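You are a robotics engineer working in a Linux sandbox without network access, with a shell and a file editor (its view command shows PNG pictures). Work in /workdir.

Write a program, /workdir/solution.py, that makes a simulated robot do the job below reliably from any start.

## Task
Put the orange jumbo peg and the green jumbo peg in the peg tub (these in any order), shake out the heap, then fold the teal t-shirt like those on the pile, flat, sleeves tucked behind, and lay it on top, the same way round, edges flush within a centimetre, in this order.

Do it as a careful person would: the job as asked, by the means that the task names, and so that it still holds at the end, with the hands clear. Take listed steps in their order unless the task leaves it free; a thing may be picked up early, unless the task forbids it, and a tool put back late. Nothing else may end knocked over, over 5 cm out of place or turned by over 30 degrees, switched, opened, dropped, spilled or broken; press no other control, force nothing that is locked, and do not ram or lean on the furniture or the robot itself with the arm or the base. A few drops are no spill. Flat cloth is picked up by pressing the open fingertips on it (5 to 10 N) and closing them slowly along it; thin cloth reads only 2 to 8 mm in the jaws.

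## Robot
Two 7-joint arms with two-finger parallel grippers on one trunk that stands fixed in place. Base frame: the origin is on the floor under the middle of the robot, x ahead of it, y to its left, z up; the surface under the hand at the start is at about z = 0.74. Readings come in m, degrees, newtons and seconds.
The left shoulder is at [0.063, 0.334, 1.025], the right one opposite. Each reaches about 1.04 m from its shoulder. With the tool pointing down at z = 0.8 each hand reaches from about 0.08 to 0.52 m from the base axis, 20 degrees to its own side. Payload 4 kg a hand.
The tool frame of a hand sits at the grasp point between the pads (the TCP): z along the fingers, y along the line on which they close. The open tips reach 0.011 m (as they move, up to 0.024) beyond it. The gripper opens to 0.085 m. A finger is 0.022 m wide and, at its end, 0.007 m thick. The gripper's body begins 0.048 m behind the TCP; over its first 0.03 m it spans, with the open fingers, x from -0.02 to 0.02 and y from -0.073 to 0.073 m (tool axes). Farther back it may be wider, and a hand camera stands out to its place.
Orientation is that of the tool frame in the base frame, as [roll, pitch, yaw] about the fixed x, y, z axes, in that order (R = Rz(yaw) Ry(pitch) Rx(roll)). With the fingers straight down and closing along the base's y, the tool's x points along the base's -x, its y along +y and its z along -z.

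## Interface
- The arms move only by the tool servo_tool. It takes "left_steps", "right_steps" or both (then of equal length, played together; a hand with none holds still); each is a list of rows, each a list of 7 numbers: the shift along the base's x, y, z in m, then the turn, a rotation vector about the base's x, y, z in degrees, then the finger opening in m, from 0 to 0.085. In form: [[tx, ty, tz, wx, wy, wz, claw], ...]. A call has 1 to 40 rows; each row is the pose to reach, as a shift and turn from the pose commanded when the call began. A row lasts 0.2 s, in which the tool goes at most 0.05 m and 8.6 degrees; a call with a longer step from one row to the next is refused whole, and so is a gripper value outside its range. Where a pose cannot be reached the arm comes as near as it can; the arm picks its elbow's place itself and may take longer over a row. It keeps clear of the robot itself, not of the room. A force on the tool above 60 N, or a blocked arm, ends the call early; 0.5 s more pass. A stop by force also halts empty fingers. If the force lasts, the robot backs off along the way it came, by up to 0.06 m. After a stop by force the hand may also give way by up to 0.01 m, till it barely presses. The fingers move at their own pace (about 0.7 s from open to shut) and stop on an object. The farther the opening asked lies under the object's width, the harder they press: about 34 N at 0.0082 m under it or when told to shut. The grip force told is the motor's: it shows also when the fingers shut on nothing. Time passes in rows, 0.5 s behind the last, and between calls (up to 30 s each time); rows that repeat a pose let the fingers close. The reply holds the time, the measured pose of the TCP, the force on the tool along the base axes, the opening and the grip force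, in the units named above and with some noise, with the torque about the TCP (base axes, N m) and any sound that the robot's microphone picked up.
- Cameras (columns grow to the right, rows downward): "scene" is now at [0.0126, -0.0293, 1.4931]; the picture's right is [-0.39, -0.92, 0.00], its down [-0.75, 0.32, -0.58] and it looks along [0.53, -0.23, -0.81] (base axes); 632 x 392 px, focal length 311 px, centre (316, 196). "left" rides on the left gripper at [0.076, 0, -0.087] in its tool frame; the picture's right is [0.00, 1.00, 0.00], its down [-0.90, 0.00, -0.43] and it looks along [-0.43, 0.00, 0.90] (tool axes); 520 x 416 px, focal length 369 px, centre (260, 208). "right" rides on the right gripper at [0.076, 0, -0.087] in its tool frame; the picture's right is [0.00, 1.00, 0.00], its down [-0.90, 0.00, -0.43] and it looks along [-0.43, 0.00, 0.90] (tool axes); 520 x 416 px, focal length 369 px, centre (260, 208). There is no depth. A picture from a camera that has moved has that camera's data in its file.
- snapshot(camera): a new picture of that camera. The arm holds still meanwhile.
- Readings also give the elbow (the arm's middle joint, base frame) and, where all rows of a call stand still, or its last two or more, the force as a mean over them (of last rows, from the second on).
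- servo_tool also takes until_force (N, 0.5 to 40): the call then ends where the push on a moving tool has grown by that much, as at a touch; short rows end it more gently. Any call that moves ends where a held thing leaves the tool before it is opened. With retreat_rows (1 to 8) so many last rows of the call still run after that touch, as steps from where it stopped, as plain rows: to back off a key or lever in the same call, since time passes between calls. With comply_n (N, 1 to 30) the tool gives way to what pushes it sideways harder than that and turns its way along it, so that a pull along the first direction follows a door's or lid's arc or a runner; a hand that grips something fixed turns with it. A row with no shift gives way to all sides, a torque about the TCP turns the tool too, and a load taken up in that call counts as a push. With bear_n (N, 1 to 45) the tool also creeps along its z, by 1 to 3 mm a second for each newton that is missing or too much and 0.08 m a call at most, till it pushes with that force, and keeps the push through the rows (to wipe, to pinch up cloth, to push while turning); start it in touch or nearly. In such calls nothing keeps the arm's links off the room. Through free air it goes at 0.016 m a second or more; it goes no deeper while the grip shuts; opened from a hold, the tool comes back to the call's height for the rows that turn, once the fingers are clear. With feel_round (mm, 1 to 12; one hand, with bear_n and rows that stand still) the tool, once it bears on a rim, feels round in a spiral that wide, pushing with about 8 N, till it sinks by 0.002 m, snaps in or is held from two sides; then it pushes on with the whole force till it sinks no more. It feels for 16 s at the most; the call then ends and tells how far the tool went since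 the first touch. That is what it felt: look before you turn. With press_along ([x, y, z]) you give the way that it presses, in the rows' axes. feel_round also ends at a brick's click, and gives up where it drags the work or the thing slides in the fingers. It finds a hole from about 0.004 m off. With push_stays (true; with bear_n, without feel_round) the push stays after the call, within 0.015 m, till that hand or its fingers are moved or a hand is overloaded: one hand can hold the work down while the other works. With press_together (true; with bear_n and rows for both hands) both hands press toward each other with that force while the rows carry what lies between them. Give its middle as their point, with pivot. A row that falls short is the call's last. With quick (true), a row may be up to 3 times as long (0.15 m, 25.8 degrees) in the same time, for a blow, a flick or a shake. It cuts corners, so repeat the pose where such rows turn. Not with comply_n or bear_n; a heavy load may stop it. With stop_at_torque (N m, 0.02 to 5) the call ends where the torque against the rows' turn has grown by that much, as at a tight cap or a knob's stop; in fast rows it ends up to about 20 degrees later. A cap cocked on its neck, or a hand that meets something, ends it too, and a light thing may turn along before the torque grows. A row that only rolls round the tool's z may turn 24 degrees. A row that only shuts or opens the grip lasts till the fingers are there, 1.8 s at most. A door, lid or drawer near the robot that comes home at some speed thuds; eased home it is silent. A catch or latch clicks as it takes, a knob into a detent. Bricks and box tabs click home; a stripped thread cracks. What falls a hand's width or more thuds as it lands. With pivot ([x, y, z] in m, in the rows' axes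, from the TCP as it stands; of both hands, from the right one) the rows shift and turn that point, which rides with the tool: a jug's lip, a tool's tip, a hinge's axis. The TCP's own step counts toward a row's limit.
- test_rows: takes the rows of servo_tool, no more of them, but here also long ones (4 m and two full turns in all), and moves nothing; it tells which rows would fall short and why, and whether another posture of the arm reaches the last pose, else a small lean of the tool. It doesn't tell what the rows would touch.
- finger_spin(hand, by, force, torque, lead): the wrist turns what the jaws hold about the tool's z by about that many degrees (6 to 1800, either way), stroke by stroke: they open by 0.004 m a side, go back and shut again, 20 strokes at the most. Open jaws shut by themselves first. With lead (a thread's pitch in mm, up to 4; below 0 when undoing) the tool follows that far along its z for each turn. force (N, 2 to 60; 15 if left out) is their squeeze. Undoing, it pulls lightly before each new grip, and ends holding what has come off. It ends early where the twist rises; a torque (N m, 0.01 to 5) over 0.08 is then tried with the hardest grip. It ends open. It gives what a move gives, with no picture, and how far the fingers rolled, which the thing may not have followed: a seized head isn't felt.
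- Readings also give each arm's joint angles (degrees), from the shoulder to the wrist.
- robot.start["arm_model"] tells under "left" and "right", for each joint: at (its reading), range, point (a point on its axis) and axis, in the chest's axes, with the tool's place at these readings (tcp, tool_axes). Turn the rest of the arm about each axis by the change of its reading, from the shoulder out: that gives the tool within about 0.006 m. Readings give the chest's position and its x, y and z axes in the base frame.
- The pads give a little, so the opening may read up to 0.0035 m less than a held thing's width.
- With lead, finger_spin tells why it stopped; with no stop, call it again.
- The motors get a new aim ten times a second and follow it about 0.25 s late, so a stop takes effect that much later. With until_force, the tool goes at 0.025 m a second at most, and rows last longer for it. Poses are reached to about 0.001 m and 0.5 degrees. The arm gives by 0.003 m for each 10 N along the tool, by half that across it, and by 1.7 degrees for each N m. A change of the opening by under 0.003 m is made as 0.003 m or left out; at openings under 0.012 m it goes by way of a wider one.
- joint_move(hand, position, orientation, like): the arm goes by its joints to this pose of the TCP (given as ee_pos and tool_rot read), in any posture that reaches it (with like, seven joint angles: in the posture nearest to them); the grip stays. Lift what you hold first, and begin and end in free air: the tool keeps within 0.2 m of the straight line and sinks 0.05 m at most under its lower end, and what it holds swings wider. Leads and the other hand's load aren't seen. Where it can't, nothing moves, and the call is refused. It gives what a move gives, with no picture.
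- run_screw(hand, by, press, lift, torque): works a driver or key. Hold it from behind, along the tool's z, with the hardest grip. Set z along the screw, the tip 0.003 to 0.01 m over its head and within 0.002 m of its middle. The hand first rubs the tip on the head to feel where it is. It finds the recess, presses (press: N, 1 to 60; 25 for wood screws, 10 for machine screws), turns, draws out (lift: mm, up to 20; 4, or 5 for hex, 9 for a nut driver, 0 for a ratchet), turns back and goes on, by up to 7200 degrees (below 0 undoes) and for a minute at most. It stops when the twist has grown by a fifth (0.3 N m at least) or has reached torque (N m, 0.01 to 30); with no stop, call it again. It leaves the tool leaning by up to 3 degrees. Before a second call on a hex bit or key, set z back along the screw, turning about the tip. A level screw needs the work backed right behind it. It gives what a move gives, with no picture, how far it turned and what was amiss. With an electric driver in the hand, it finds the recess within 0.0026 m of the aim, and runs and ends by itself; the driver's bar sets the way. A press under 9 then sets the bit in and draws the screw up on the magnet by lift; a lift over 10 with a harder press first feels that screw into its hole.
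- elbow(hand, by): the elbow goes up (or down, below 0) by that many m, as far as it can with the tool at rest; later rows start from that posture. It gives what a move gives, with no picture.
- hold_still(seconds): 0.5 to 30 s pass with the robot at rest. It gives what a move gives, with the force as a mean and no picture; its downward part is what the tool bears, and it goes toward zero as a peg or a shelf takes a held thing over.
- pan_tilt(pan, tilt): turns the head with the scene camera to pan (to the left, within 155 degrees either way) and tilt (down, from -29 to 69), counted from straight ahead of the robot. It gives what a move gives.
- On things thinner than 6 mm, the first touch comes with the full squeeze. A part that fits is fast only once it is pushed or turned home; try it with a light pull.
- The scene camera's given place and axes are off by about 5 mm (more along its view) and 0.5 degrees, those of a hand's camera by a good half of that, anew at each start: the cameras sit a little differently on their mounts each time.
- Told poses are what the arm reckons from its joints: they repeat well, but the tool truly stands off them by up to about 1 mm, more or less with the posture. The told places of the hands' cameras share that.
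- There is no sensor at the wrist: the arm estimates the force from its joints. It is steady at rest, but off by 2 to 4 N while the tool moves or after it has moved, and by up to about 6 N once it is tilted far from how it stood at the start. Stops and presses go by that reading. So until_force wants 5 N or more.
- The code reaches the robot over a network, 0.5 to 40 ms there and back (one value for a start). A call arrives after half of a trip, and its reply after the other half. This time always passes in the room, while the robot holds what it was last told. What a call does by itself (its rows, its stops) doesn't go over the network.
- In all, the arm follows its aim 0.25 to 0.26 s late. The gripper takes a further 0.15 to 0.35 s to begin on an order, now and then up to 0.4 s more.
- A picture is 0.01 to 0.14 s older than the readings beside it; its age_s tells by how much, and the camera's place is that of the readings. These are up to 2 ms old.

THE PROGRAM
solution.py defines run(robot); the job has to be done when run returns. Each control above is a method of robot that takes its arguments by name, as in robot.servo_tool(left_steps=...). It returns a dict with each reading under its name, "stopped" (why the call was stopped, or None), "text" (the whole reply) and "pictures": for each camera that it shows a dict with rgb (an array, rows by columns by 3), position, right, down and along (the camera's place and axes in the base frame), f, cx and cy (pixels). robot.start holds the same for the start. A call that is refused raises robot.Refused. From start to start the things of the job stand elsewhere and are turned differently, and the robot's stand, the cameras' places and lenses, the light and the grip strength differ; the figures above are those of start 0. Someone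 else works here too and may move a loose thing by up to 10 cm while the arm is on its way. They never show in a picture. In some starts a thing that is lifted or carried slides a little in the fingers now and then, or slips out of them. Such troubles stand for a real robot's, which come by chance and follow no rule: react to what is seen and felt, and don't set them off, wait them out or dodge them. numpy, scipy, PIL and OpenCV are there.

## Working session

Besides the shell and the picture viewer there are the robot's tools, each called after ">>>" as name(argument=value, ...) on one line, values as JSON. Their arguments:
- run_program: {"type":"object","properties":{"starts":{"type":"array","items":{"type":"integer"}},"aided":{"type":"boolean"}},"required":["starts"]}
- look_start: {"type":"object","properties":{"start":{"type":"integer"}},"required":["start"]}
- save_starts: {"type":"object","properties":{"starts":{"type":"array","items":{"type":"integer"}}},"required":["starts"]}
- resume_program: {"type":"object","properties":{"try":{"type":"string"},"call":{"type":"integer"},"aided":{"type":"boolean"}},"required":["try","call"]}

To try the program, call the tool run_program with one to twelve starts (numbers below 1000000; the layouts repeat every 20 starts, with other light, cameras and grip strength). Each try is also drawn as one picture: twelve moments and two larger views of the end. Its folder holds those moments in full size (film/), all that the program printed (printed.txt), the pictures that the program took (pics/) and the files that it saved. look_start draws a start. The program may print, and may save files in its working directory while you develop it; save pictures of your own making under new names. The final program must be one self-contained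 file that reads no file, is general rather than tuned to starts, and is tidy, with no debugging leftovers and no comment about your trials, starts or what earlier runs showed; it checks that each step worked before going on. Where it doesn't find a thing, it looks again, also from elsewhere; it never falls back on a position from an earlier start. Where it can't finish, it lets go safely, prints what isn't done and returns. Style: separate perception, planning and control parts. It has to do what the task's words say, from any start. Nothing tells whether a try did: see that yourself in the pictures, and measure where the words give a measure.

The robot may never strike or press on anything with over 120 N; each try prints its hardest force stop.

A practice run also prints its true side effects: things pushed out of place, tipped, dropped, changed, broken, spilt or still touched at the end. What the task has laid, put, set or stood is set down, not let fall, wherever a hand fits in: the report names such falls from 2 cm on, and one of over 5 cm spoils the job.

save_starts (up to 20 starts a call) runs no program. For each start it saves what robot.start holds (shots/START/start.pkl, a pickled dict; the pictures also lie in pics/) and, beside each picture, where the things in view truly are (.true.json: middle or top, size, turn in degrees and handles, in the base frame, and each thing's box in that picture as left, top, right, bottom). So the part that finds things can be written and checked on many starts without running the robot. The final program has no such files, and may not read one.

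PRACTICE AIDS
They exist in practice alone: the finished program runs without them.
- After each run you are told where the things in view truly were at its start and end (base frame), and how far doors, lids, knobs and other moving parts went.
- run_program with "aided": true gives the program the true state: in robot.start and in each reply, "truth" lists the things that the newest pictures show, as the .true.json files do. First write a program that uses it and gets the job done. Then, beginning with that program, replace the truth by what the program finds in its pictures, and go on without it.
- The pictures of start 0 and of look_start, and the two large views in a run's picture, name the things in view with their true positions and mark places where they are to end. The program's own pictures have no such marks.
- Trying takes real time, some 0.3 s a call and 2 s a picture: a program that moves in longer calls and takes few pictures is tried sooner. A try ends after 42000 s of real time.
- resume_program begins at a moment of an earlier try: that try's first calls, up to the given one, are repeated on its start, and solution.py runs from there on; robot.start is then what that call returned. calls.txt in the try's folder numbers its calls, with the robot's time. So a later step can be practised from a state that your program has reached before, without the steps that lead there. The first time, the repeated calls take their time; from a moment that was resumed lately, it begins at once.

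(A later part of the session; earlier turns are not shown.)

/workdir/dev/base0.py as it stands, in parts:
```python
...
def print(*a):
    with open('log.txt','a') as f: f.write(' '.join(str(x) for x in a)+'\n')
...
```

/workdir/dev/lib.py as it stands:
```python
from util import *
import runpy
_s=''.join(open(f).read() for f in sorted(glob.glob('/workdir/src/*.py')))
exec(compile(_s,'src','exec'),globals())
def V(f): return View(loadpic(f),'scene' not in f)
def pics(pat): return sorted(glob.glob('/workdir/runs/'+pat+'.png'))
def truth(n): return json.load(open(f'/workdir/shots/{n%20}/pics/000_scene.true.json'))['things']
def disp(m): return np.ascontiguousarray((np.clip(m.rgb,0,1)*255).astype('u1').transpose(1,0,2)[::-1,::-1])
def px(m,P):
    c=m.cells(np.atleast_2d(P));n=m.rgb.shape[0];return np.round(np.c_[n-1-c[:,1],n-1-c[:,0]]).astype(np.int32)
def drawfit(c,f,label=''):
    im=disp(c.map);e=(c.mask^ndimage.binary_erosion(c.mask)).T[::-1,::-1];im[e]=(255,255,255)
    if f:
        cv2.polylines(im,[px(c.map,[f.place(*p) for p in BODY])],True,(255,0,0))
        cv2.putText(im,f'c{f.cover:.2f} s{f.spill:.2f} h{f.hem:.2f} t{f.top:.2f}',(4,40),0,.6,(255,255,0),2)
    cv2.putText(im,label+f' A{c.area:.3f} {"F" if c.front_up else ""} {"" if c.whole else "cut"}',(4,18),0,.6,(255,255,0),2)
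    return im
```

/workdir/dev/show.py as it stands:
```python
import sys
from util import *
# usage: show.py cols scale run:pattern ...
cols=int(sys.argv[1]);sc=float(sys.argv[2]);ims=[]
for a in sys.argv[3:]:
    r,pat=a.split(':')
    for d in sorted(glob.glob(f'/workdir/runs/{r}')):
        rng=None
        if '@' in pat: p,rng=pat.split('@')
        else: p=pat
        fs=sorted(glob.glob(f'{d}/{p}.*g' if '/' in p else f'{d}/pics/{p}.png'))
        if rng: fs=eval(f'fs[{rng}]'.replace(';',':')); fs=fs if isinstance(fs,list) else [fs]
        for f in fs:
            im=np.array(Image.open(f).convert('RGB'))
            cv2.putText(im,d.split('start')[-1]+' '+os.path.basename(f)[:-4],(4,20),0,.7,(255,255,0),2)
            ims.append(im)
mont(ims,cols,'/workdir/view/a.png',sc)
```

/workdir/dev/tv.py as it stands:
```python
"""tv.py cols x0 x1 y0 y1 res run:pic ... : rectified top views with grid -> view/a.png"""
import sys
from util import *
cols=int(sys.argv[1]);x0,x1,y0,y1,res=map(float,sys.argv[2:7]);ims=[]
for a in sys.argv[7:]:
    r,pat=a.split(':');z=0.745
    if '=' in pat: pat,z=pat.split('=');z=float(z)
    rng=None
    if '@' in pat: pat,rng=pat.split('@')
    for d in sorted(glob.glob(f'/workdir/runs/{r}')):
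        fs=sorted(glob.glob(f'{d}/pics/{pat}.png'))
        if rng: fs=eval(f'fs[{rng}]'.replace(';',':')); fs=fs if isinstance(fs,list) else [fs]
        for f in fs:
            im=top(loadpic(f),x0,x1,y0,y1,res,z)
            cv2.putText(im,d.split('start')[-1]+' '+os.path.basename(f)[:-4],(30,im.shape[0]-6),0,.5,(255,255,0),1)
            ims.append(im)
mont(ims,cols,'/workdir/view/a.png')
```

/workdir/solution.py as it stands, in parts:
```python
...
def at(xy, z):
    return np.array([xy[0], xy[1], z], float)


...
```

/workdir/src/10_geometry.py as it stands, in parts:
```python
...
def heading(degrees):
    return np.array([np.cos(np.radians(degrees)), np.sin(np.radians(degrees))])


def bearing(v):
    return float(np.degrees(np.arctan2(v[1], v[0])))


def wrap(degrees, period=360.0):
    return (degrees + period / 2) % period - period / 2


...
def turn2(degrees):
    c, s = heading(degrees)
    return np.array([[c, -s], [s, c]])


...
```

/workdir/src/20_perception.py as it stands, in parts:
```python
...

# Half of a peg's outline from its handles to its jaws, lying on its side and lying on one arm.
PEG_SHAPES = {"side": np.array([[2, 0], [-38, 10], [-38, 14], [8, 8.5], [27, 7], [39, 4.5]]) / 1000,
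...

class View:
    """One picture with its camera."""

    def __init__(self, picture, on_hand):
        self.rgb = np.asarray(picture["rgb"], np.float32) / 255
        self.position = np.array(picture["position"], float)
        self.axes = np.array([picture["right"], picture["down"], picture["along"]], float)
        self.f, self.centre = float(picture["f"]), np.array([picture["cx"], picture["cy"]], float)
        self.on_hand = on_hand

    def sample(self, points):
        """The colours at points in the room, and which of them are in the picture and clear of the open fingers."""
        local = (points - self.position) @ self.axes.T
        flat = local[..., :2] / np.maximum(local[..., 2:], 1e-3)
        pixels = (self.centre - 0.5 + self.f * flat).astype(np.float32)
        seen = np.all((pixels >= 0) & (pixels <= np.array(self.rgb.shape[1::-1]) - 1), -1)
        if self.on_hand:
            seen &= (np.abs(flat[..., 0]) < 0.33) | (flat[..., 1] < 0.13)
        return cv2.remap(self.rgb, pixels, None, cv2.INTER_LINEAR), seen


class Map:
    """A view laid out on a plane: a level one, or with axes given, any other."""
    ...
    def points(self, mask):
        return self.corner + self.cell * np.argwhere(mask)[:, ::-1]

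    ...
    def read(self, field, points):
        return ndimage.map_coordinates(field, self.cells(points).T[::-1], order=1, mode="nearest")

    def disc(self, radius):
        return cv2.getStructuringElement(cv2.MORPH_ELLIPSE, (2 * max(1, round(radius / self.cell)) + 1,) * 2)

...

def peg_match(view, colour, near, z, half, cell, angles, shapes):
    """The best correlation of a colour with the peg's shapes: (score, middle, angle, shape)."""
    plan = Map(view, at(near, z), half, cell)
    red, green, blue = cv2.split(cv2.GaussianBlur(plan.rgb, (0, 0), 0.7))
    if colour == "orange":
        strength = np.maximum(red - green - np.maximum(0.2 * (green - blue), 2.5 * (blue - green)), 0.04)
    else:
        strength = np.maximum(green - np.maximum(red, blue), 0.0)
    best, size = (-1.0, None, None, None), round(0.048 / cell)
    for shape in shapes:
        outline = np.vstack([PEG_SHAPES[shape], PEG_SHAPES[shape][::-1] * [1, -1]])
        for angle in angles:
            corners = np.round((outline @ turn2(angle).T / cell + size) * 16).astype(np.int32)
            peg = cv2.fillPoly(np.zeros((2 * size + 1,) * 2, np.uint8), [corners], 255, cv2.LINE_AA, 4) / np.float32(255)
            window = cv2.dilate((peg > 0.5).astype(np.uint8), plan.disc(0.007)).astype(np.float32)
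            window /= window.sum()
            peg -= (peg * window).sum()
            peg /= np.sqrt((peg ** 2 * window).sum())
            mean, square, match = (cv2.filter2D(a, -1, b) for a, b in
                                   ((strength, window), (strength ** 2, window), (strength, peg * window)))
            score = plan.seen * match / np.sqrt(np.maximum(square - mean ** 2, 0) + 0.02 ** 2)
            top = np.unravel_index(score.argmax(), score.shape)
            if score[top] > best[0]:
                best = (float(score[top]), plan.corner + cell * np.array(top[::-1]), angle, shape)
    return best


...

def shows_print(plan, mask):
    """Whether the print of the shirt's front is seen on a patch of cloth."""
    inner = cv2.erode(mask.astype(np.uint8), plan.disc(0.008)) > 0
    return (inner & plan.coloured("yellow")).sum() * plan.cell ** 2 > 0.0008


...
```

View /workdir/view/a.png

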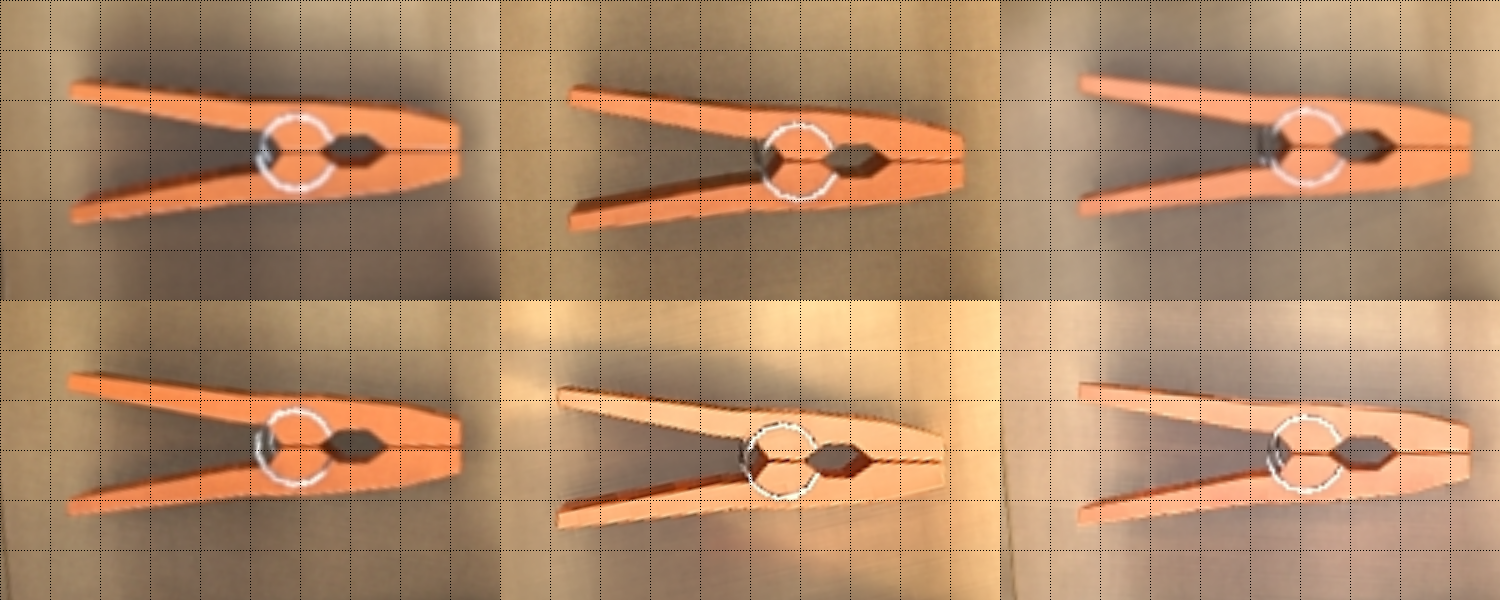

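```bash
cd /workdir && cat > dev/t.py <<'EOF'
from lib import *
import time
SH={"side": np.array([[3,0],[0,3.5],[-39,10.5],[-39,14.3],[-3,10.3],[27,8.3],[39,5],[39,0],[24,0],[18,3.3],[11,0]]) / 1000,
    "arm": np.array([[-39,0],[-39, 8.5], [39, 8.5],[39,0]]) / 1000}
def edges(im,soft):
    gx,gy=(cv2.Sobel(im,-1,a,b,scale=1/8) for a,b in ((1,0),(0,1)))
    if im.ndim==2: gx,gy=gx[...,None],gy[...,None]
    c,s,m=(gx*gx-gy*gy).sum(-1),(2*gx*gy).sum(-1),(gx*gx+gy*gy).sum(-1)
    return c/(m+soft**2),s/(m+soft**2)
def smap(plan,strength,shape,angles,eps=0.02,soft=0.03):
    cell=plan.cell;size=round(0.048/cell);out=[];oe=[]
    outline = np.vstack([SH[shape], SH[shape][::-1] * [1, -1]])
    E=edges(plan.rgb,soft)
    for angle in angles:
        corners = np.round((outline @ turn2(angle).T / cell + size) * 8+3.5).astype(np.int32)
        peg = cv2.resize(cv2.fillPoly(np.zeros((8*(2 * size + 1),) * 2, np.float32), [corners], 1),None,fx=1/8,fy=1/8,interpolation=cv2.INTER_AREA)
        T=edges(peg,0.2);nrm=np.hypot(*T).sum()
        oe.append(sum(cv2.filter2D(a,-1,b) for a,b in zip(E,T))/nrm)
        window = cv2.dilate((peg > 0.5).astype(np.uint8), plan.disc(0.005)).astype(np.float32)
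        window /= window.sum()
        peg -= (peg * window).sum()
        peg /= np.sqrt((peg ** 2 * window).sum())
        mean, square, match = (cv2.filter2D(a, -1, b) for a, b in ((strength, window), (strength ** 2, window), (strength, peg * window)))
        out.append(plan.seen * match / np.sqrt(np.maximum(square - mean ** 2, 0) + eps ** 2))
    return np.array(out),np.array(oe)
for n in [0,1,3,5,6,7,10,11,13,14,15,17]:
    T=truth(n);pg=sorted([t for t in T if t['name']=='jumbo peg'],key=lambda t:-t['centre'][0])
    out=f'{n:2d}'
    for f in ('008_right','010_right'):
        v=V(f'/workdir/runs/014_start{n}/pics/{f}.png')
        plan=Map(v,at(v.position[:2],0.763),0.25,0.002)
        r,g,b=cv2.split(cv2.GaussianBlur(plan.rgb,(0,0),0.5))
        P=plan.points(np.ones_like(plan.seen)).reshape(*plan.seen.shape,2)
        near=np.linalg.norm(P-pg[0]['centre'][:2],axis=2)
        for k in (0.3,0.6):
            s3=np.maximum(r-g-np.maximum(0.9*(g-b),2.5*(b-g)),-0.1)+k*r
            c,e=smap(plan,s3,'side',range(0,360,6))
            for m in (c,np.sqrt(np.maximum(c,0)*np.maximum(e,0))):
                m=m.max(0)
                out+=f' {m[near<0.012].max():.2f}/{m[near>0.035].max():.2f}'
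            w=P[np.unravel_index((m*(near>0.035)).argmax(),m.shape)]
            out+='g' if np.linalg.norm(w-pg[1]['centre'][:2])<0.03 else ' '
        out+=' |'
    print(out)
EOF
cd dev && python3 t.py
```

```text
 0 0.92/0.48 0.88/0.42  0.92/0.48 0.88/0.41  | 0.93/0.48 0.88/0.42  0.93/0.53 0.88/0.43  |
 1 0.85/0.49 0.79/0.44  0.85/0.49 0.79/0.43  | 0.84/0.48 0.81/0.40  0.83/0.50 0.80/0.42  |
 3 0.90/0.50 0.86/0.42  0.90/0.49 0.86/0.42  | 0.92/0.49 0.87/0.44  0.92/0.47 0.87/0.44  |
 5 0.91/0.49 0.86/0.43  0.91/0.49 0.86/0.44  | 0.92/0.49 0.85/0.43  0.91/0.48 0.85/0.44  |
 6 0.85/0.50 0.80/0.44  0.84/0.48 0.79/0.45  | 0.80/0.48 0.73/0.40  0.77/0.48 0.72/0.41  |
 7 0.83/0.50 0.80/0.44  0.86/0.49 0.82/0.44  | 0.85/0.49 0.79/0.42  0.84/0.49 0.79/0.43  |
10 0.87/0.49 0.81/0.40  0.87/0.48 0.81/0.40  | 0.89/0.49 0.83/0.41  0.88/0.47 0.82/0.42  |
11 0.92/0.48 0.87/0.39  0.92/0.47 0.86/0.40  | 0.88/0.48 0.82/0.42  0.89/0.50 0.83/0.43  |
13 0.69/0.46 0.69/0.43  0.74/0.44 0.72/0.44  | 0.74/0.45 0.72/0.43  0.75/0.48 0.72/0.43  |
14 0.53/0.47 0.60/0.45  0.62/0.45 0.66/0.43  | 0.69/0.46 0.66/0.42  0.70/0.49 0.67/0.41  |
15 0.86/0.50 0.81/0.42  0.86/0.50 0.81/0.41  | 0.89/0.49 0.82/0.42  0.88/0.48 0.81/0.43  |
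17 0.86/0.45 0.80/0.42  0.87/0.44 0.81/0.42  | 0.88/0.46 0.81/0.42  0.88/0.46 0.81/0.44  |
```

```bash
cd /workdir && python3 - <<'EOF'
s=open('src/20_perception.py').read()
a=s.index('# Half of a peg');b=s.index('class View:')
s=s[:a]+'''# Half of a peg's outline in mm, from its handles to its jaws, and the least match: lying on its side, or on one arm.
PEG_ON_SIDE = (np.array([[3, 0], [0, 3.5], [-39, 10.5], [-39, 14.3], [-3, 10.3], [27, 8.3], [39, 5], [39, 0], [24, 0],
                         [18, 3.3], [11, 0]]), 0.53)
PEG_ON_ARM = (np.array([[-39, 0], [-39, 8.5], [39, 8.5], [39, 0]]), 0.7)


'''+s[b:]
a=s.index('def peg_match');b=s.index('def shows_print')
s=s[:a]+'''def edge_field(picture, faint):
    """The edges in a picture as two fields that tell their direction, whichever side is the brighter."""
    dx, dy = (np.atleast_3d(cv2.Sobel(picture, -1, *order, scale=1 / 8)) for order in ((1, 0), (0, 1)))
    size = (dx ** 2 + dy ** 2).sum(-1) + faint ** 2
    return (dx ** 2 - dy ** 2).sum(-1) / size, (2 * dx * dy).sum(-1) / size


def peg_match(plan, colour, half_outline, angles):
    """Where colour and edges best match a peg's outline: (score, middle, angle)."""
    red, green, blue = cv2.split(cv2.GaussianBlur(plan.rgb, (0, 0), 0.5))
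    if colour == "orange":
        tint = np.maximum(red - green - np.maximum(0.9 * (green - blue), 2.5 * (blue - green)), -0.1) + 0.6 * red
    else:
        tint = np.maximum(green - np.maximum(red, blue), 0.0)
    edges = edge_field(plan.rgb, 0.03)
    outline = np.vstack([half_outline, half_outline[::-1] * [1, -1]]) / 1000
    best, size = (0.0, None, 0), round(0.048 / plan.cell)
    for angle in angles:
        corners = np.round((outline @ turn2(angle).T / plan.cell + size) * 8 + 3.5).astype(np.int32)
        peg = cv2.resize(cv2.fillPoly(np.zeros((16 * size + 8,) * 2, np.float32), [corners], 1), None,
                         fx=1 / 8, fy=1 / 8, interpolation=cv2.INTER_AREA)
        rim = edge_field(peg, 0.2)
        by_edges = sum(cv2.filter2D(a, -1, b) for a, b in zip(edges, rim)) / np.hypot(*rim).sum()
        window = cv2.dilate((peg > 0.5).astype(np.uint8), plan.disc(0.005)).astype(np.float32)
        window /= window.sum()
        peg -= (peg * window).sum()
        peg /= np.sqrt((peg ** 2 * window).sum())
        mean, square, match = (cv2.filter2D(a, -1, b) for a, b in
                               ((tint, window), (tint ** 2, window), (tint, peg * window)))
        by_colour = match / np.sqrt(np.maximum(square - mean ** 2, 0) + 0.02 ** 2)
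        score = plan.seen * np.sqrt(np.maximum(by_colour, 0) * np.maximum(by_edges, 0))
        top = np.unravel_index(score.argmax(), score.shape)
        if score[top] > best[0]:
            best = (float(score[top]), plan.corner + plan.cell * np.array(top[::-1]), angle)
    return best


def find_peg(view, colour, near, half, shapes=(PEG_ON_SIDE,)):
    """The middle of a peg and the way to its jaws, or None."""
    z = TABLE + 0.023
    for half_outline, least in shapes:
        score, middle, angle = peg_match(Map(view, at(near, z), half, 0.002), colour, half_outline, range(0, 360, 6))
        if score > least:
            _, middle, angle = peg_match(Map(view, at(middle, z), 0.055, 0.001), colour, half_outline,
                                         range(angle - 4, angle + 5, 2))
            return middle, heading(angle)
    return None


'''+s[b:]
open('src/20_perception.py','w').write(s)
EOF
cat > dev/t.py <<'EOF'
from lib import *
import time
for n in [0,1,3,5,6,7,10,11,13,14,15,17]:
    T=truth(n);pg=sorted([t for t in T if t['name']=='jumbo peg'],key=lambda t:-t['centre'][0])
    out=f'{n:2d}';t0=time.time()
    for f in ('008_right','010_right','014_left'):
        v=V(f'/workdir/runs/014_start{n}/pics/{f}.png')
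        for col,t in zip(('orange','green'),pg):
            b=find_peg(v,col,v.position[:2],0.25,(PEG_ON_SIDE,PEG_ON_ARM))
            out+=' NONE' if b is None else f" {(1000*(b[0]-t['centre'][:2])).round().astype(int)}{wrap(bearing(b[1])-t['yaw'],360):.0f}"
    print(out,round((time.time()-t0)/6,2))
EOF
cd dev && python3 t.py; cd ..; for r in 006 007 008 009 010; do echo == $r; ls runs/${r}_start19/pics | grep png | tr '\n' ' '; done
```

```text
 0 [ 0 -3]-1 [-1 -2]0 [ 0 -3]-1 [-1 -3]0 NONE NONE 2.4
 1 [ 3 -3]1 [ 1 -3]0 [ 3 -4]1 [ 0 -4]0 NONE NONE 2.31
 3 [ 1 -2]-1 [ 2 -2]-0 [ 1 -1]1 [ 1 -1]-0 [110 711]7 NONE 2.0
 5 [-2 -3]-1 [-3 -3]-0 [-1 -3]1 [-3 -4]-0 NONE NONE 2.11
 6 [ 0 -1]0 [ 0 -1]-1 [-2 -1]0 [-2 -1]-1 NONE NONE 2.2
 7 [ 1 -5]0 [ 0 -4]1 [ 1 -6]0 [ 0 -6]1 NONE NONE 2.19
10 [ 2 -4]0 [ 2 -4]-1 [ 0 -4]0 [ 0 -4]-1 NONE NONE 2.22
11 [ 2 -1]0 [ 2 -1]-0 [ 4 -2]0 [2 0]-0 NONE NONE 2.22
13 [ 0 -6]-1 [-1 -7]0 [ 1 -5]-1 [-1 -6]0 NONE NONE 2.13
14 [ 4 -2]1 [ 4 -2]0 [2 0]1 [2 0]0 NONE NONE 2.21
15 [-2 -2]0 [-2 -3]1 [-1 -2]0 [-3 -2]1 NONE NONE 2.33
17 [-3  2]-0 [-4  2]-1 [-4  1]-0 [-5  3]-1 NONE NONE 2.39
== 006
064_scene.png 066_scene.png 073_scene.png 075_right.png 077_left.png == 007
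== 008
087_left.png 088_right.png 090_left.png 091_right.png 092_scene.png 094_scene.png 096_scene.png 098_scene.png 104_scene.png 106_right.png == 009
117_scene.png 119_scene.png 121_scene.png 123_scene.png 129_scene.png 131_right.png == 010
142_scene.png 144_scene.png 147_scene.png 152_scene.png 154_right.png ls: cannot access 'runs/007_start19/pics': No such file or directory
```

```bash
cd /workdir && for r in 006 007 008; do echo == $r; sed -n '/^def run/,$p' runs/${r}_start19/solution.py | tail -n +1 | head -70; done
```

```text
== 006
def run(robot):
    K={h:Kinematics(robot.start,h) for h in HANDS};A=Arms(robot,K)
    y={'left':0.075,'right':-0.405}
    P=lambda x,z,pitch:{h:Pose([x,y[h],z],tool(-SIDE[h]*35,pitch),0) for h in HANDS}
    A.go(P(0.52,1.12,60),P(0.40,1.02,70),step=0.04)
    A.turn_head(-10,55);robot.snapshot(camera='scene')
    A.go(P(0.44,0.90,70),P(0.53,0.81,70),P(0.62,0.775,70),step=0.025)
    robot.snapshot(camera='scene')
    A.set_gap(HANDS,0.05)
    A.go({h:A.pose[h].but(shift=[0.02,SIDE[h]*0.04,0.06]) for h in HANDS},{h:A.pose[h].but(shift=[-0.05,SIDE[h]*0.1,0.28],gap=OPEN) for h in HANDS})
    A.swing('left',Pose([0.50,0.40,1.12],tool(0,75),OPEN))
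    A.swing('right',Pose([0.50,-0.50,1.12],tool(0,75),OPEN))
    robot.snapshot(camera='scene')
    A.go({'right':Pose([0.46,-0.17,1.18],tool(0,65),OPEN)})
    robot.snapshot(camera='right')
    A.go({'left':Pose([0.36,0.2,1.05],tool(0,65),OPEN),'right':Pose([0.50,-0.50,1.12],tool(0,75),OPEN)})
    robot.snapshot(camera='left')
== 007
def run(robot):
    K={h:Kinematics(robot.start,h) for h in HANDS};A=Arms(robot,K)
    S={'left':np.array([0.56,0.038]),'right':np.array([0.403,-0.15])}
    J={'left':105,'right':180}
    phi0=bearing(S['left']-S['right']);d=0.135
    def pair(c,phi,z,d=d): return {h:at(np.array(c)+SIDE[h]*d*heading(phi),z) for h in HANDS}
    W=[{h:at(S[h],0.765) for h in HANDS},{h:at(S[h],0.86) for h in HANDS},pair((0.5,-0.15),35,1.10),pair((0.5,-0.32),0,1.17),pair((0.5,-0.36),0,1.10),pair((0.5,-0.30),0,1.07),pair((0.5,-0.14),0,0.92),pair((0.5,0.02),0,0.78)]
    phis=[None,None,35,0,0,0,0,0]
    T=tracks(A,{h:[w[h] for w in W] for h in HANDS},{h:[J[h] if p is None else J[h]+wrap(p+90-J[h],180) for p in phis] for h in HANDS},[1]+[0]*7)
    pinch(A,T[0])
    robot.snapshot(camera='left');robot.snapshot(camera='right')
    A.go(T[1]);robot.snapshot(camera='left');robot.snapshot(camera='right');robot.snapshot(camera='scene')
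    A.go(T[2],T[3]);robot.snapshot(camera='scene')
    shake(A,HANDS,a=0.06);robot.snapshot(camera='scene')
    A.go(*T[4:],step=0.03);robot.snapshot(camera='scene')
    A.set_gap(HANDS,0.04)
    A.go({h:A.pose[h].but(shift=[0,0.02,0.05]) for h in HANDS},{h:A.pose[h].but(shift=[0,0.02,0.15]) for h in HANDS})
    park(A);robot.snapshot(camera='scene');overview(A,robot,(0.5,-0.17))
== 008
def run(robot):
    K={h:Kinematics(robot.start,h) for h in HANDS};A=Arms(robot,K)
    S={'left':np.array([0.56,0.038]),'right':np.array([0.403,-0.15])}
    J={'left':105,'right':180}
    phi0=bearing(S['left']-S['right']);d=0.135
    def pair(c,phi,z,d=d): return {h:at(np.array(c)+SIDE[h]*d*heading(phi),z) for h in HANDS}
    W=[{h:at(S[h],0.765) for h in HANDS},{h:at(S[h],0.86) for h in HANDS},pair((0.5,-0.15),35,1.10),pair((0.5,-0.32),0,1.17),pair((0.5,-0.36),0,1.10),pair((0.5,-0.30),0,1.07),pair((0.5,-0.14),0,0.92),pair((0.5,0.02),0,0.78)]
    phis=[None,None,35,0,0,0,0,0]
    T=tracks(A,{h:[w[h] for w in W] for h in HANDS},{h:[J[h] if p is None else J[h]+wrap(p+90-J[h],180) for p in phis] for h in HANDS},[1]+[0]*7)
    pinch(A,T[0])
    robot.snapshot(camera='left');robot.snapshot(camera='right')
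    A.go(T[1]);robot.snapshot(camera='left');robot.snapshot(camera='right');robot.snapshot(camera='scene')
    A.go(T[2],T[3]);robot.snapshot(camera='scene')
    shake(A,HANDS,a=0.06);robot.snapshot(camera='scene')
    A.go(*T[4:],step=0.03);robot.snapshot(camera='scene')
    A.set_gap(HANDS,0.04)
    A.go({h:A.pose[h].but(shift=[0,0.02,0.05]) for h in HANDS},{h:A.pose[h].but(shift=[0,0.02,0.15]) for h in HANDS})
    park(A);robot.snapshot(camera='scene');overview(A,robot,(0.5,-0.17))
```

```bash
cd /workdir && python3 dev/tv.py 4 0.15 0.95 -0.55 0.25 0.002 006_start19:075_right 008_start19:106_right 009_start19:131_right 010_start19:154_right && cp view/a.png view/b.png && python3 dev/show.py 4 0.7 '006_start19:064_scene' '008_start19:094_scene' '009_start19:119_scene' '010_start19:144_scene' '005_start4:*scene@-4;' '005_start9:*scene@-4;' '005_start18:*scene@-4;'
```

```text
(no output)
```

View /workdir/view/b.png

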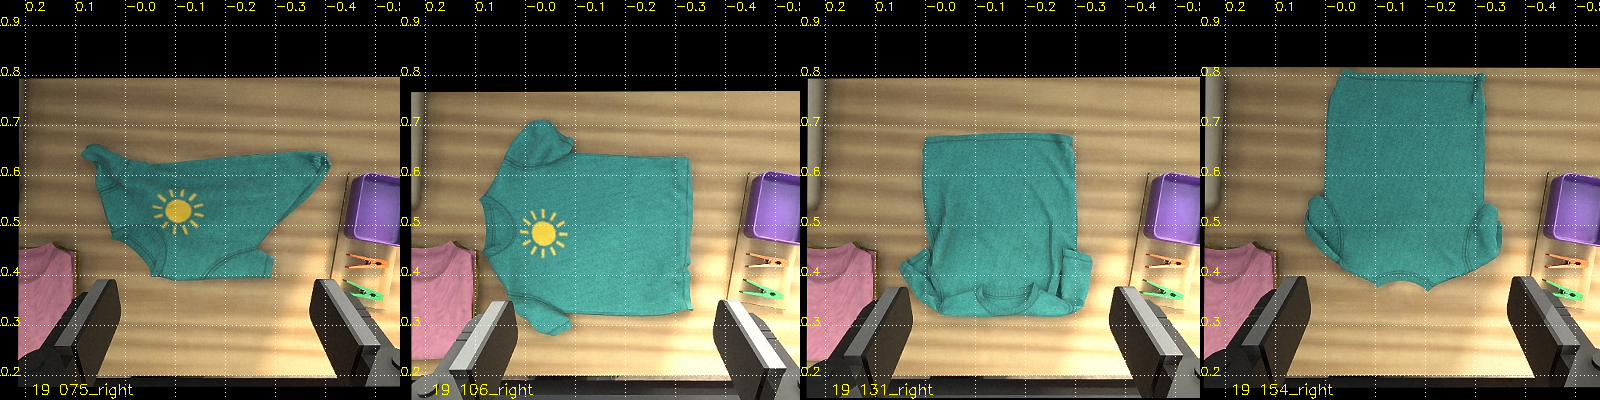

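View /workdir/view/a.png

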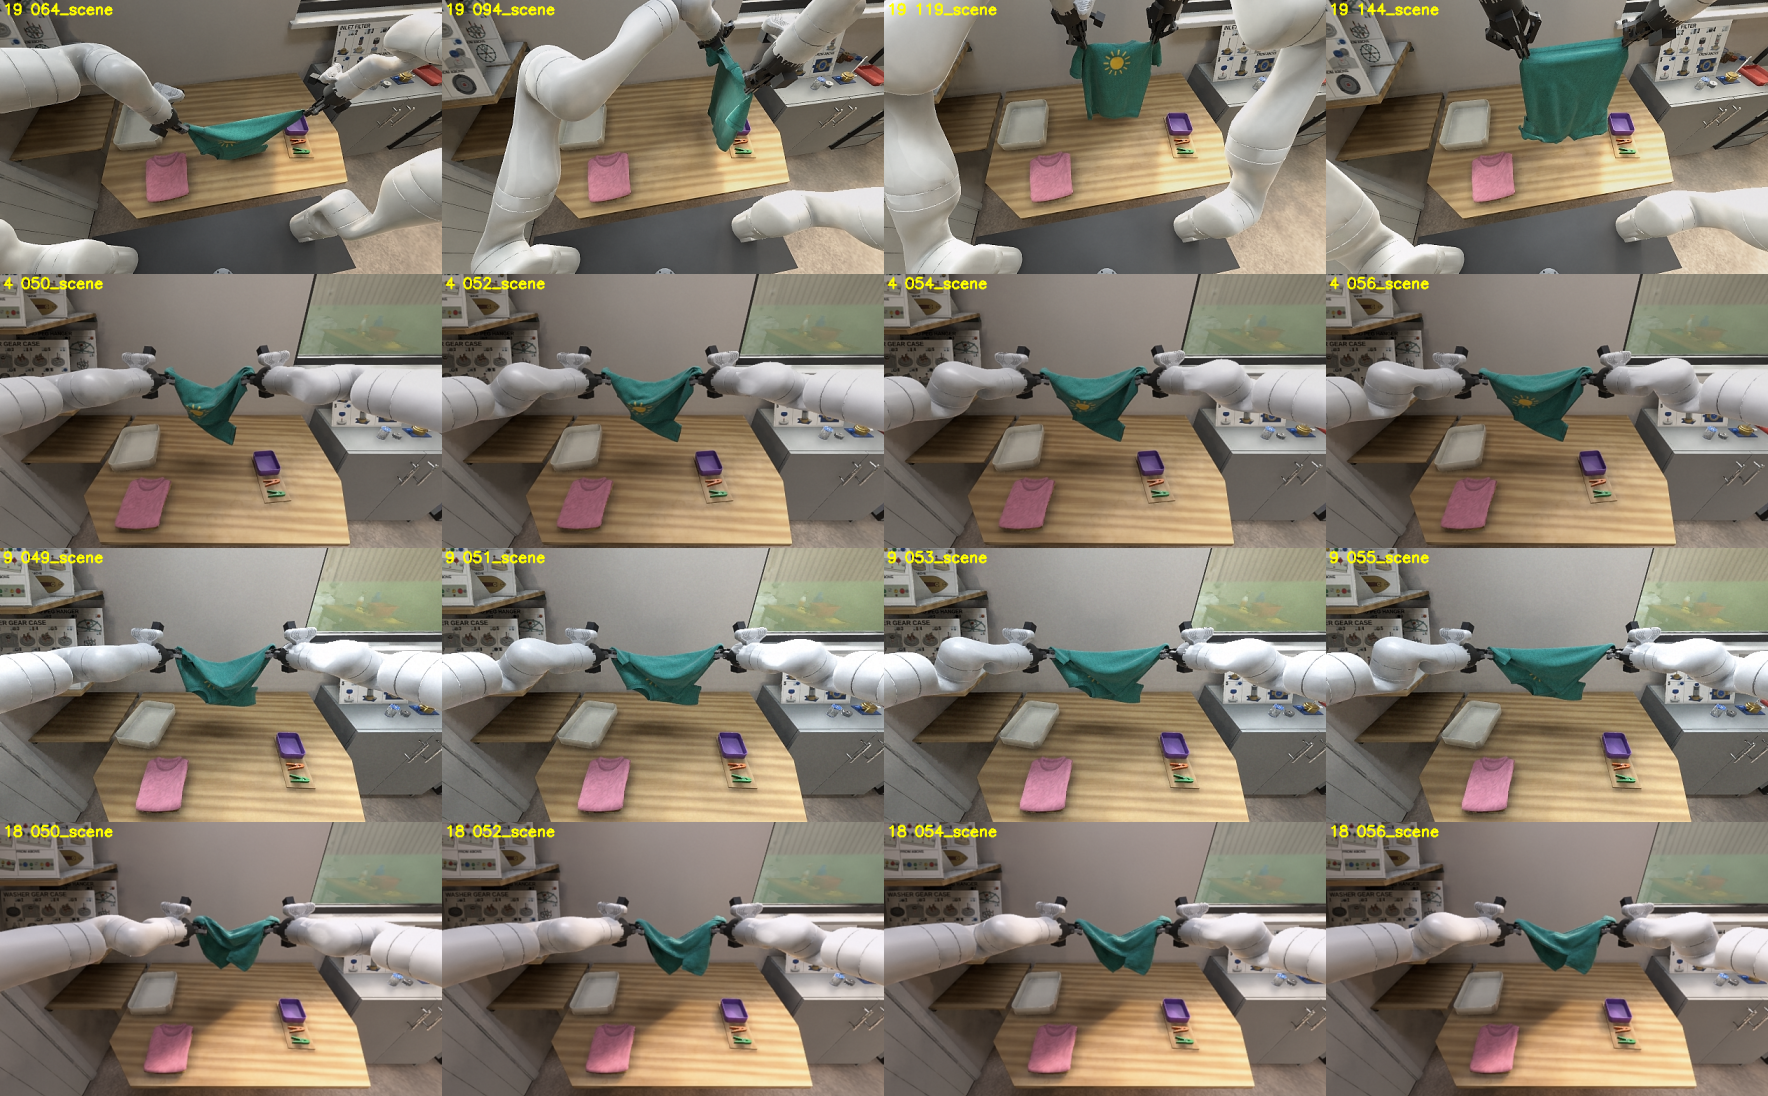

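```bash
cd /workdir && cat > dev/t.py <<'EOF'
from lib import *
for n in range(20):
    T=truth(n);g=lambda s,k='centre':[t for t in T if s in t['name'] and k in t][0]
    p=g('pink');a=p['yaw']+90 if p['yaw']<0 else p['yaw']-90;c=np.array(p['centre'][:2]);L=lambda t:(np.array(t['centre'][:2])-c)@turn2(a)
    print(n,c,'ax',a,'tub',L(g('tub')),g('tub')['yaw']+90-a,'board',L(g('board')),'heap',L(g('teal')),'yel',L(g('yellow')))
EOF
cd dev; python3 t.py; cd ..; python3 dev/tv.py 4 0.15 1.2 -0.7 0.6 0.003 '014_start*:006_scene'
```

```text
0 [0.398 0.175] ax 2.0 tub [ 0.154 -0.618] -8.0 board [ 0.094 -0.609] heap [ 0.115 -0.278] yel [0.01  0.004]
1 [0.397 0.182] ax 1.0 tub [ 0.17  -0.566] 3.0 board [ 0.11 -0.57] heap [ 0.121 -0.283] yel [0.008 0.002]
2 [0.491 0.112] ax 2.0 tub [ 0.168 -0.618] -17.0 board [ 0.11 -0.6 ] heap [ 0.123 -0.265] yel [0.009 0.003]Traceback (most recent call last):
  File "/workdir/dev/t.py", line 5, in <module>
    print(n,c,'ax',a,'tub',L(g('tub')),g('tub')['yaw']+90-a,'board',L(g('board')),'heap',L(g('teal')),'yel',L(g('yellow')))
                             ~^^^^^^^
  File "/workdir/dev/t.py", line 3, in <lambda>
    T=truth(n);g=lambda s,k='centre':[t for t in T if s in t['name'] and k in t][0]
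                                     ~~~~~~~~~~~~~~~~~~~~~~~~~~~~~~~~~~~~~~~~~~~^^^
IndexError: list index out of range
```

View /workdir/view/a.png

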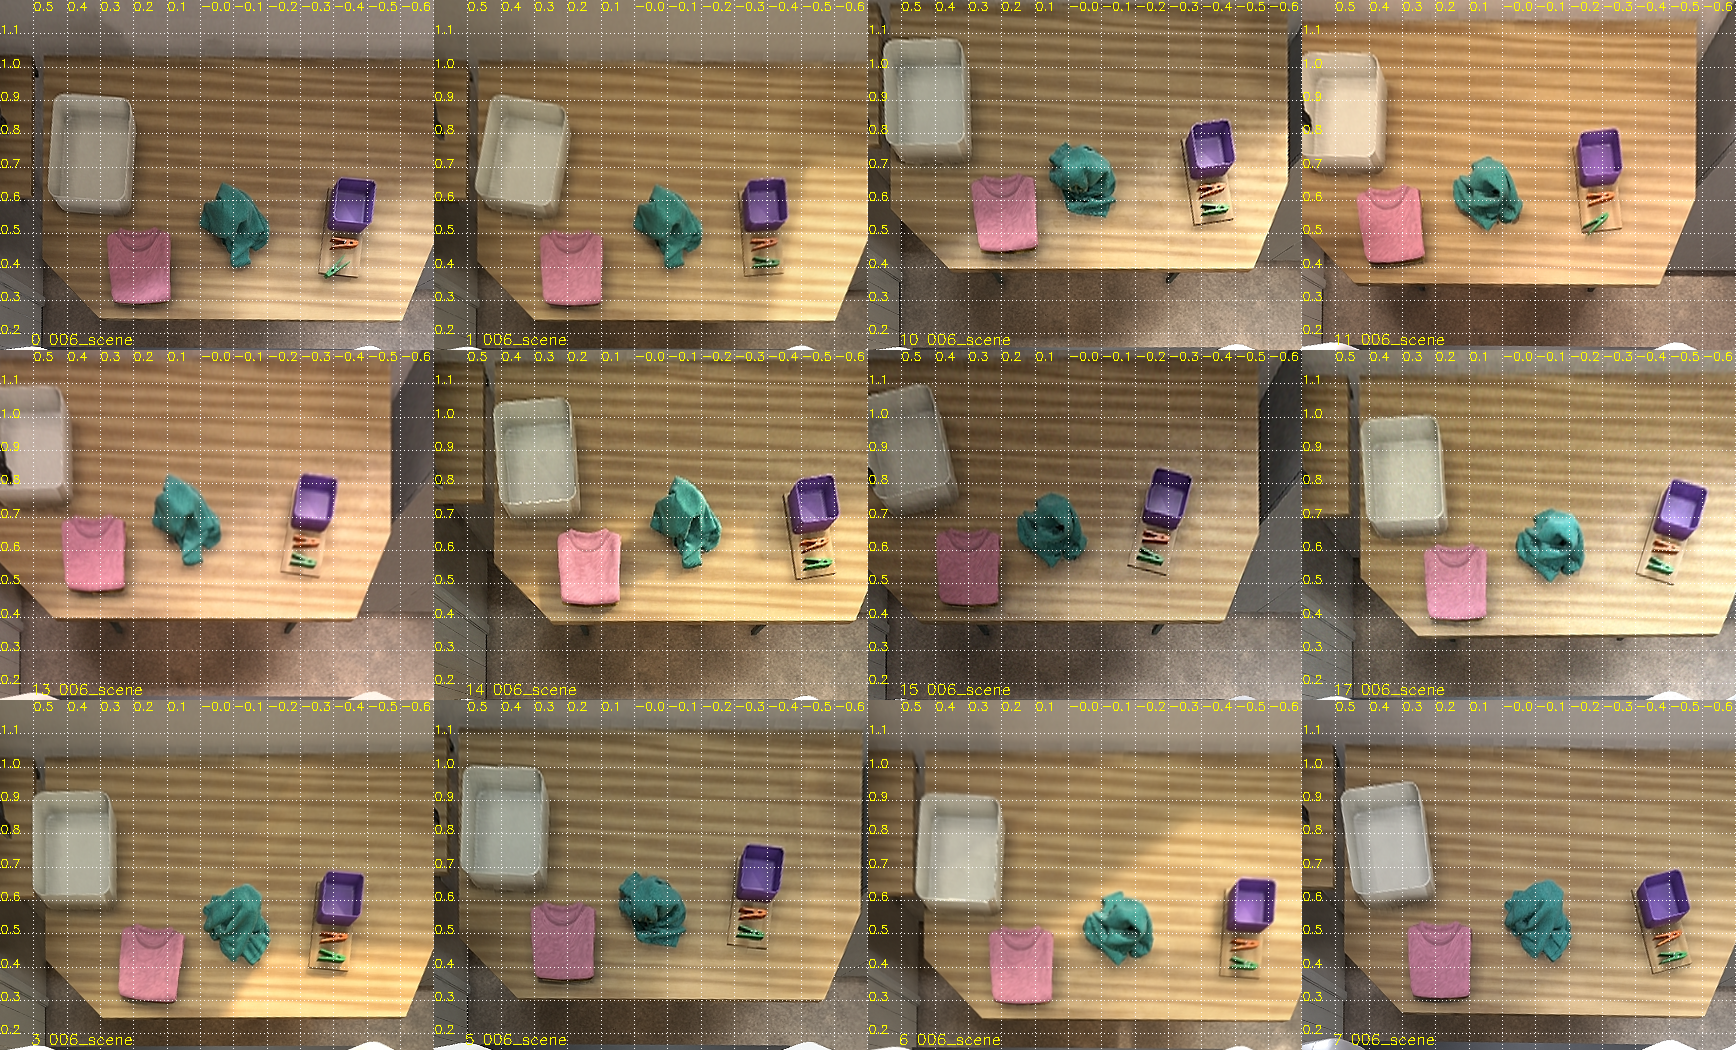

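```bash
cd /workdir && for r in 010 011 013; do echo == $r; sed -n '/^@dev/,$p' runs/${r}_start19/solution.py | head -60; done; cut -c1-170 runs/010_start19/log.txt | head -40
```

```text
== 010
@dev
def run(robot):
    K={h:Kinematics(robot.start,h) for h in HANDS};A=Arms(robot,K)
    S={'left':np.array([0.655,-0.018]),'right':np.array([0.663,-0.281])}
    d=0.142
    def pair(c,z,d=d): return {h:at(np.array(c)+SIDE[h]*d*heading(90),z) for h in HANDS}
    W=[{h:at(S[h],0.765) for h in HANDS},pair((0.62,-0.15),0.88,0.133),pair((0.5,-0.16),1.1),pair((0.45,-0.16),1.27),pair((0.33,-0.16),1.20),pair((0.33,-0.16),1.16),pair((0.40,-0.16),1.13),pair((0.56,-0.16),0.95),pair((0.74,-0.16),0.785),pair((0.78,-0.16),0.775)]
    T=tracks(A,{h:[w[h] for w in W] for h in HANDS},{h:[90]*10 for h in HANDS},[1]+[0]*9)
    pinch(A,T[0],gap=0.04,n=5)
    A.go(T[1],T[2],T[3]);robot.snapshot(camera='scene')
    shake(A,HANDS,a=0.08);robot.snapshot(camera='scene')
    A.go(*T[4:7],step=0.035)
    A.go(*T[7:],step=0.035);robot.snapshot(camera='scene')
    A.set_gap(HANDS,0.04)
    A.go({h:A.pose[h].but(shift=[0.01,0.0,0.05]) for h in HANDS},{h:A.pose[h].but(shift=[0,0.0,0.15],gap=OPEN) for h in HANDS})
    park(A);robot.snapshot(camera='scene');overview(A,robot,(0.55,-0.16))
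== 011
@dev
def run(robot):
    K={h:Kinematics(robot.start,h) for h in HANDS};A=Arms(robot,K)
    YF={'left':-0.069,'right':-0.245}
    side_fold(A,robot,{'left':np.array([0.47,0.012]),'right':np.array([0.745,-0.303])},YF)
    home(A,['left']);look(A,robot,(0.58,-0.16));home(A)
    side_fold(A,robot,{'left':np.array([0.745,-0.02]),'right':np.array([0.46,-0.325])},YF)
    home(A,['left']);look(A,robot,(0.58,-0.16));home(A);robot.snapshot(camera='scene')
== 013
@dev
def run(robot):
    K={h:Kinematics(robot.start,h) for h in HANDS};A=Arms(robot,K)
    S={'left':np.array([0.397,-0.092]),'right':np.array([0.394,-0.228])}
    W=[{h:Stop(at(S[h],0.745),0,True) for h in HANDS}]
    def pair(x,y,z,fav=0,d=0.069): W.append({h:Stop([x,y+SIDE[h]*d,z],0,False,[fav,0,-1]) for h in HANDS})
    pair(0.42,-0.16,0.82);pair(0.52,-0.16,1.02);pair(0.56,-0.14,1.17);pair(0.54,0.02,1.22);pair(0.485,0.181,1.21)
    Z=0.782
    pair(0.485,0.181,Z+0.385);pair(0.43,0.180,Z+0.36);pair(0.33,0.178,Z+0.285);pair(0.25,0.176,Z+0.21)
    pair(0.28,0.177,Z+0.175,-0.3);pair(0.35,0.179,Z+0.125,-0.6);pair(0.41,0.181,Z+0.065,-0.8);pair(0.435,0.182,Z+0.025,-0.8)
    pair(0.485,0.182,Z+0.025,-0.8);pair(0.50,0.182,Z+0.06,-0.3);pair(0.48,0.18,Z+0.15,0,0.10)
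    T=plan(A,W)
    pinch(A,T[0],gap=0.045,n=5)
    A.go(*T[1:6],step=0.04,rest=2);robot.snapshot(camera='scene')
    A.go(*T[6:10],step=0.025);[robot.snapshot(camera=c) for c in ('scene','left','right')]
    A.go(*T[10:14],step=0.025);[robot.snapshot(camera=c) for c in ('scene','left')]
    A.set_gap(HANDS,0.025)
    A.go(*[{h:t[h].but(gap=0.025) for h in t} for t in T[14:]],step=0.02)
    park(A,['right','left']);look(A,robot,(0.40,0.18),'left',z=1.0);home(A);robot.snapshot(camera='scene')
ease left 15 [0, 0, 0, 20, 5, 0, 0, 0, 15, 20]
ease right 16 [0, 0, 0, 40, 15, 15, 30, 0, 0, 5]
#1 joint 0  t=224.5 real=3 
      l [ 0.655 -0.018  0.862] F [0.0, -0.4, 0.1] gap 0.0847 0.1 q [ 30  64   0  34   0  82 -30]
#2 joint 0  t=227.6 real=5 
      r [ 0.663 -0.281  0.862] F [-1.3, 1.6, 0.5] gap 0.0851 0.0 q [ 5 49  1 65 -1 66 -4]
#3 servo 5  t=229.2 real=9 
      l [ 0.654 -0.017  0.766] F [0.3, -1.6, 1.2] gap 0.0401 0.1 q [ 30  69   0  40   0  72 -30]
      r [ 0.664 -0.281  0.765] F [0.2, 0.7, 0.5] gap 0.0401 0.1 q [ 5 57  1 69 -1 55 -4]
#4 servo 10 {'bear_n': 7} t=233.1 real=41 
      l [ 0.656 -0.021  0.766] F [1.0, -2.8, 6.2] gap 0.004 30.6 q [ 30  69   0  40   0  71 -30]
      r [ 0.664 -0.277  0.766] F [-1.0, 3.6, 6.6] gap 0.0032 31.0 q [ 5 56  1 69 -1 55 -4]
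#5 servo 14  t=236.4 real=68 
      l [ 0.448 -0.017  1.262] F [0.9, -5.8, -1.0] gap 0.004 30.5 q [ 41  18  -1  48   0  95 -42]
      r [ 0.449 -0.302  1.265] F [-0.7, 6.1, -2.1] gap 0.0032 30.8 q [  4 -16   0  92  -1  64  -3]
#6 snap scene own [ 0.46  -0.021  1.249  0.474 -0.302  1.256  0.467 -0.318  0.906  0.43   0.034  0.971] neck [0.432, -0.16, 0.862] open 0.17 top 1.272
#7 servo 6 {'quick': True} t=239.0 real=88 
      l [ 0.447 -0.017  1.263] F [0.0, -6.3, -0.4] gap 0.004 31.2 q [ 40  18  -2  48   0  95 -42]
      r [ 0.448 -0.302  1.265] F [-1.5, 7.1, -1.6] gap 0.0032 30.5 q [  3 -16   0  92  -1  64  -3]
#8 snap scene own [ 0.46  -0.021  1.25   0.474 -0.301  1.255  0.468 -0.321  0.906  0.433  0.034  0.973] neck [0.433, -0.159, 0.862] open 0.16 top 1.272
#9 servo 9  t=241.4 real=107 
      l [ 0.4   -0.018  1.132] F [1.6, -7.4, -0.8] gap 0.004 30.6 q [ 43  24  -4  60   1  95 -46]
      r [ 0.399 -0.302  1.13 ] F [-1.3, 7.3, -1.6] gap 0.0032 30.8 q [  3 -18  -1 113  -1  55  -4]
#10 servo 16  t=245.1 real=139 
      l [ 0.78  -0.02   0.777] F [-0.3, -6.1, 0.1] gap 0.004 30.3 q [ 26  70  -1  38   1  52 -26]
      r [ 0.78  -0.3    0.775] F [-0.3, 6.0, -0.8] gap 0.0032 30.5 q [ 3 69  1 39 -1 67 -2]
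#11 snap scene own [ 0.793 -0.023  0.765  0.796 -0.301  0.753  0.5   -0.346  0.741  0.529  0.036  0.748] neck [0.391, -0.154, 0.742] open 0.89 top 0.776
#12 servo 1  t=247.3 real=155 
      l [ 0.778 -0.023  0.777] F [-0.6, -1.9, -0.8] gap 0.0401 0.0 q [ 26  70  -2  38   1  51 -26]
      r [ 0.779 -0.298  0.774] F [-0.5, 0.6, -1.0] gap 0.0401 0.0 q [ 2 69  1 39 -1 67 -2]
#13 servo 5  t=248.9 real=158 
      l [ 0.78  -0.015  0.926] F [0.4, -1.5, -1.5] gap 0.0851 0.0 q [ 25  64  -1  24   1  72 -26]
      r [ 0.78  -0.305  0.926] F [-0.4, 0.5, -1.3] gap 0.0851 0.1 q [ 2 64  1 22 -1 88 -2]
#14 joint 0  t=252.9 real=161 
      l [0.5  0.4  1.05] F [1.3, -1.3, -1.0] gap 0.0851 0.0 q [-11   9   0  98  -3  58  13]
#15 joint 0  t=256.7 real=163 
      r [ 0.5  -0.5   1.05] F [0.1, 0.6, -0.7] gap 0.0851 0.1 q [-25  13   0  93  -7  61  28]
#16 snap scene own [ 0.795 -0.04   0.753  0.796 -0.315  0.743  0.5   -0.347  0.741  0.531  0.036  0.748] neck [0.391, -0.154, 0.742] open 0.89 top 0.771
#17 servo 9  t=259.1 real=165 
      r [ 0.47  -0.16   1.201] F [-0.6, 0.7, -0.4] gap 0.0851 0.0 q [  9   3 -24  81  14  75 -33]
```

```bash
cd /workdir && ls runs/011_start19/pics/*.png runs/013_start19/pics/*.png | xargs -n1 basename | tr '\n' ' '; python3 dev/tv.py 4 0.2 0.9 -0.45 0.35 0.0018 '011_start19:*right' '011_start19:*left'  '013_start19:*left=0.79' '013_start19:*right=0.79'
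```

```text
166_scene.png 171_right.png 179_scene.png 184_right.png 186_scene.png 190_scene.png 197_scene.png 199_scene.png 200_left.png 201_right.png 203_scene.png 204_left.png 210_left.png 212_scene.png 
```

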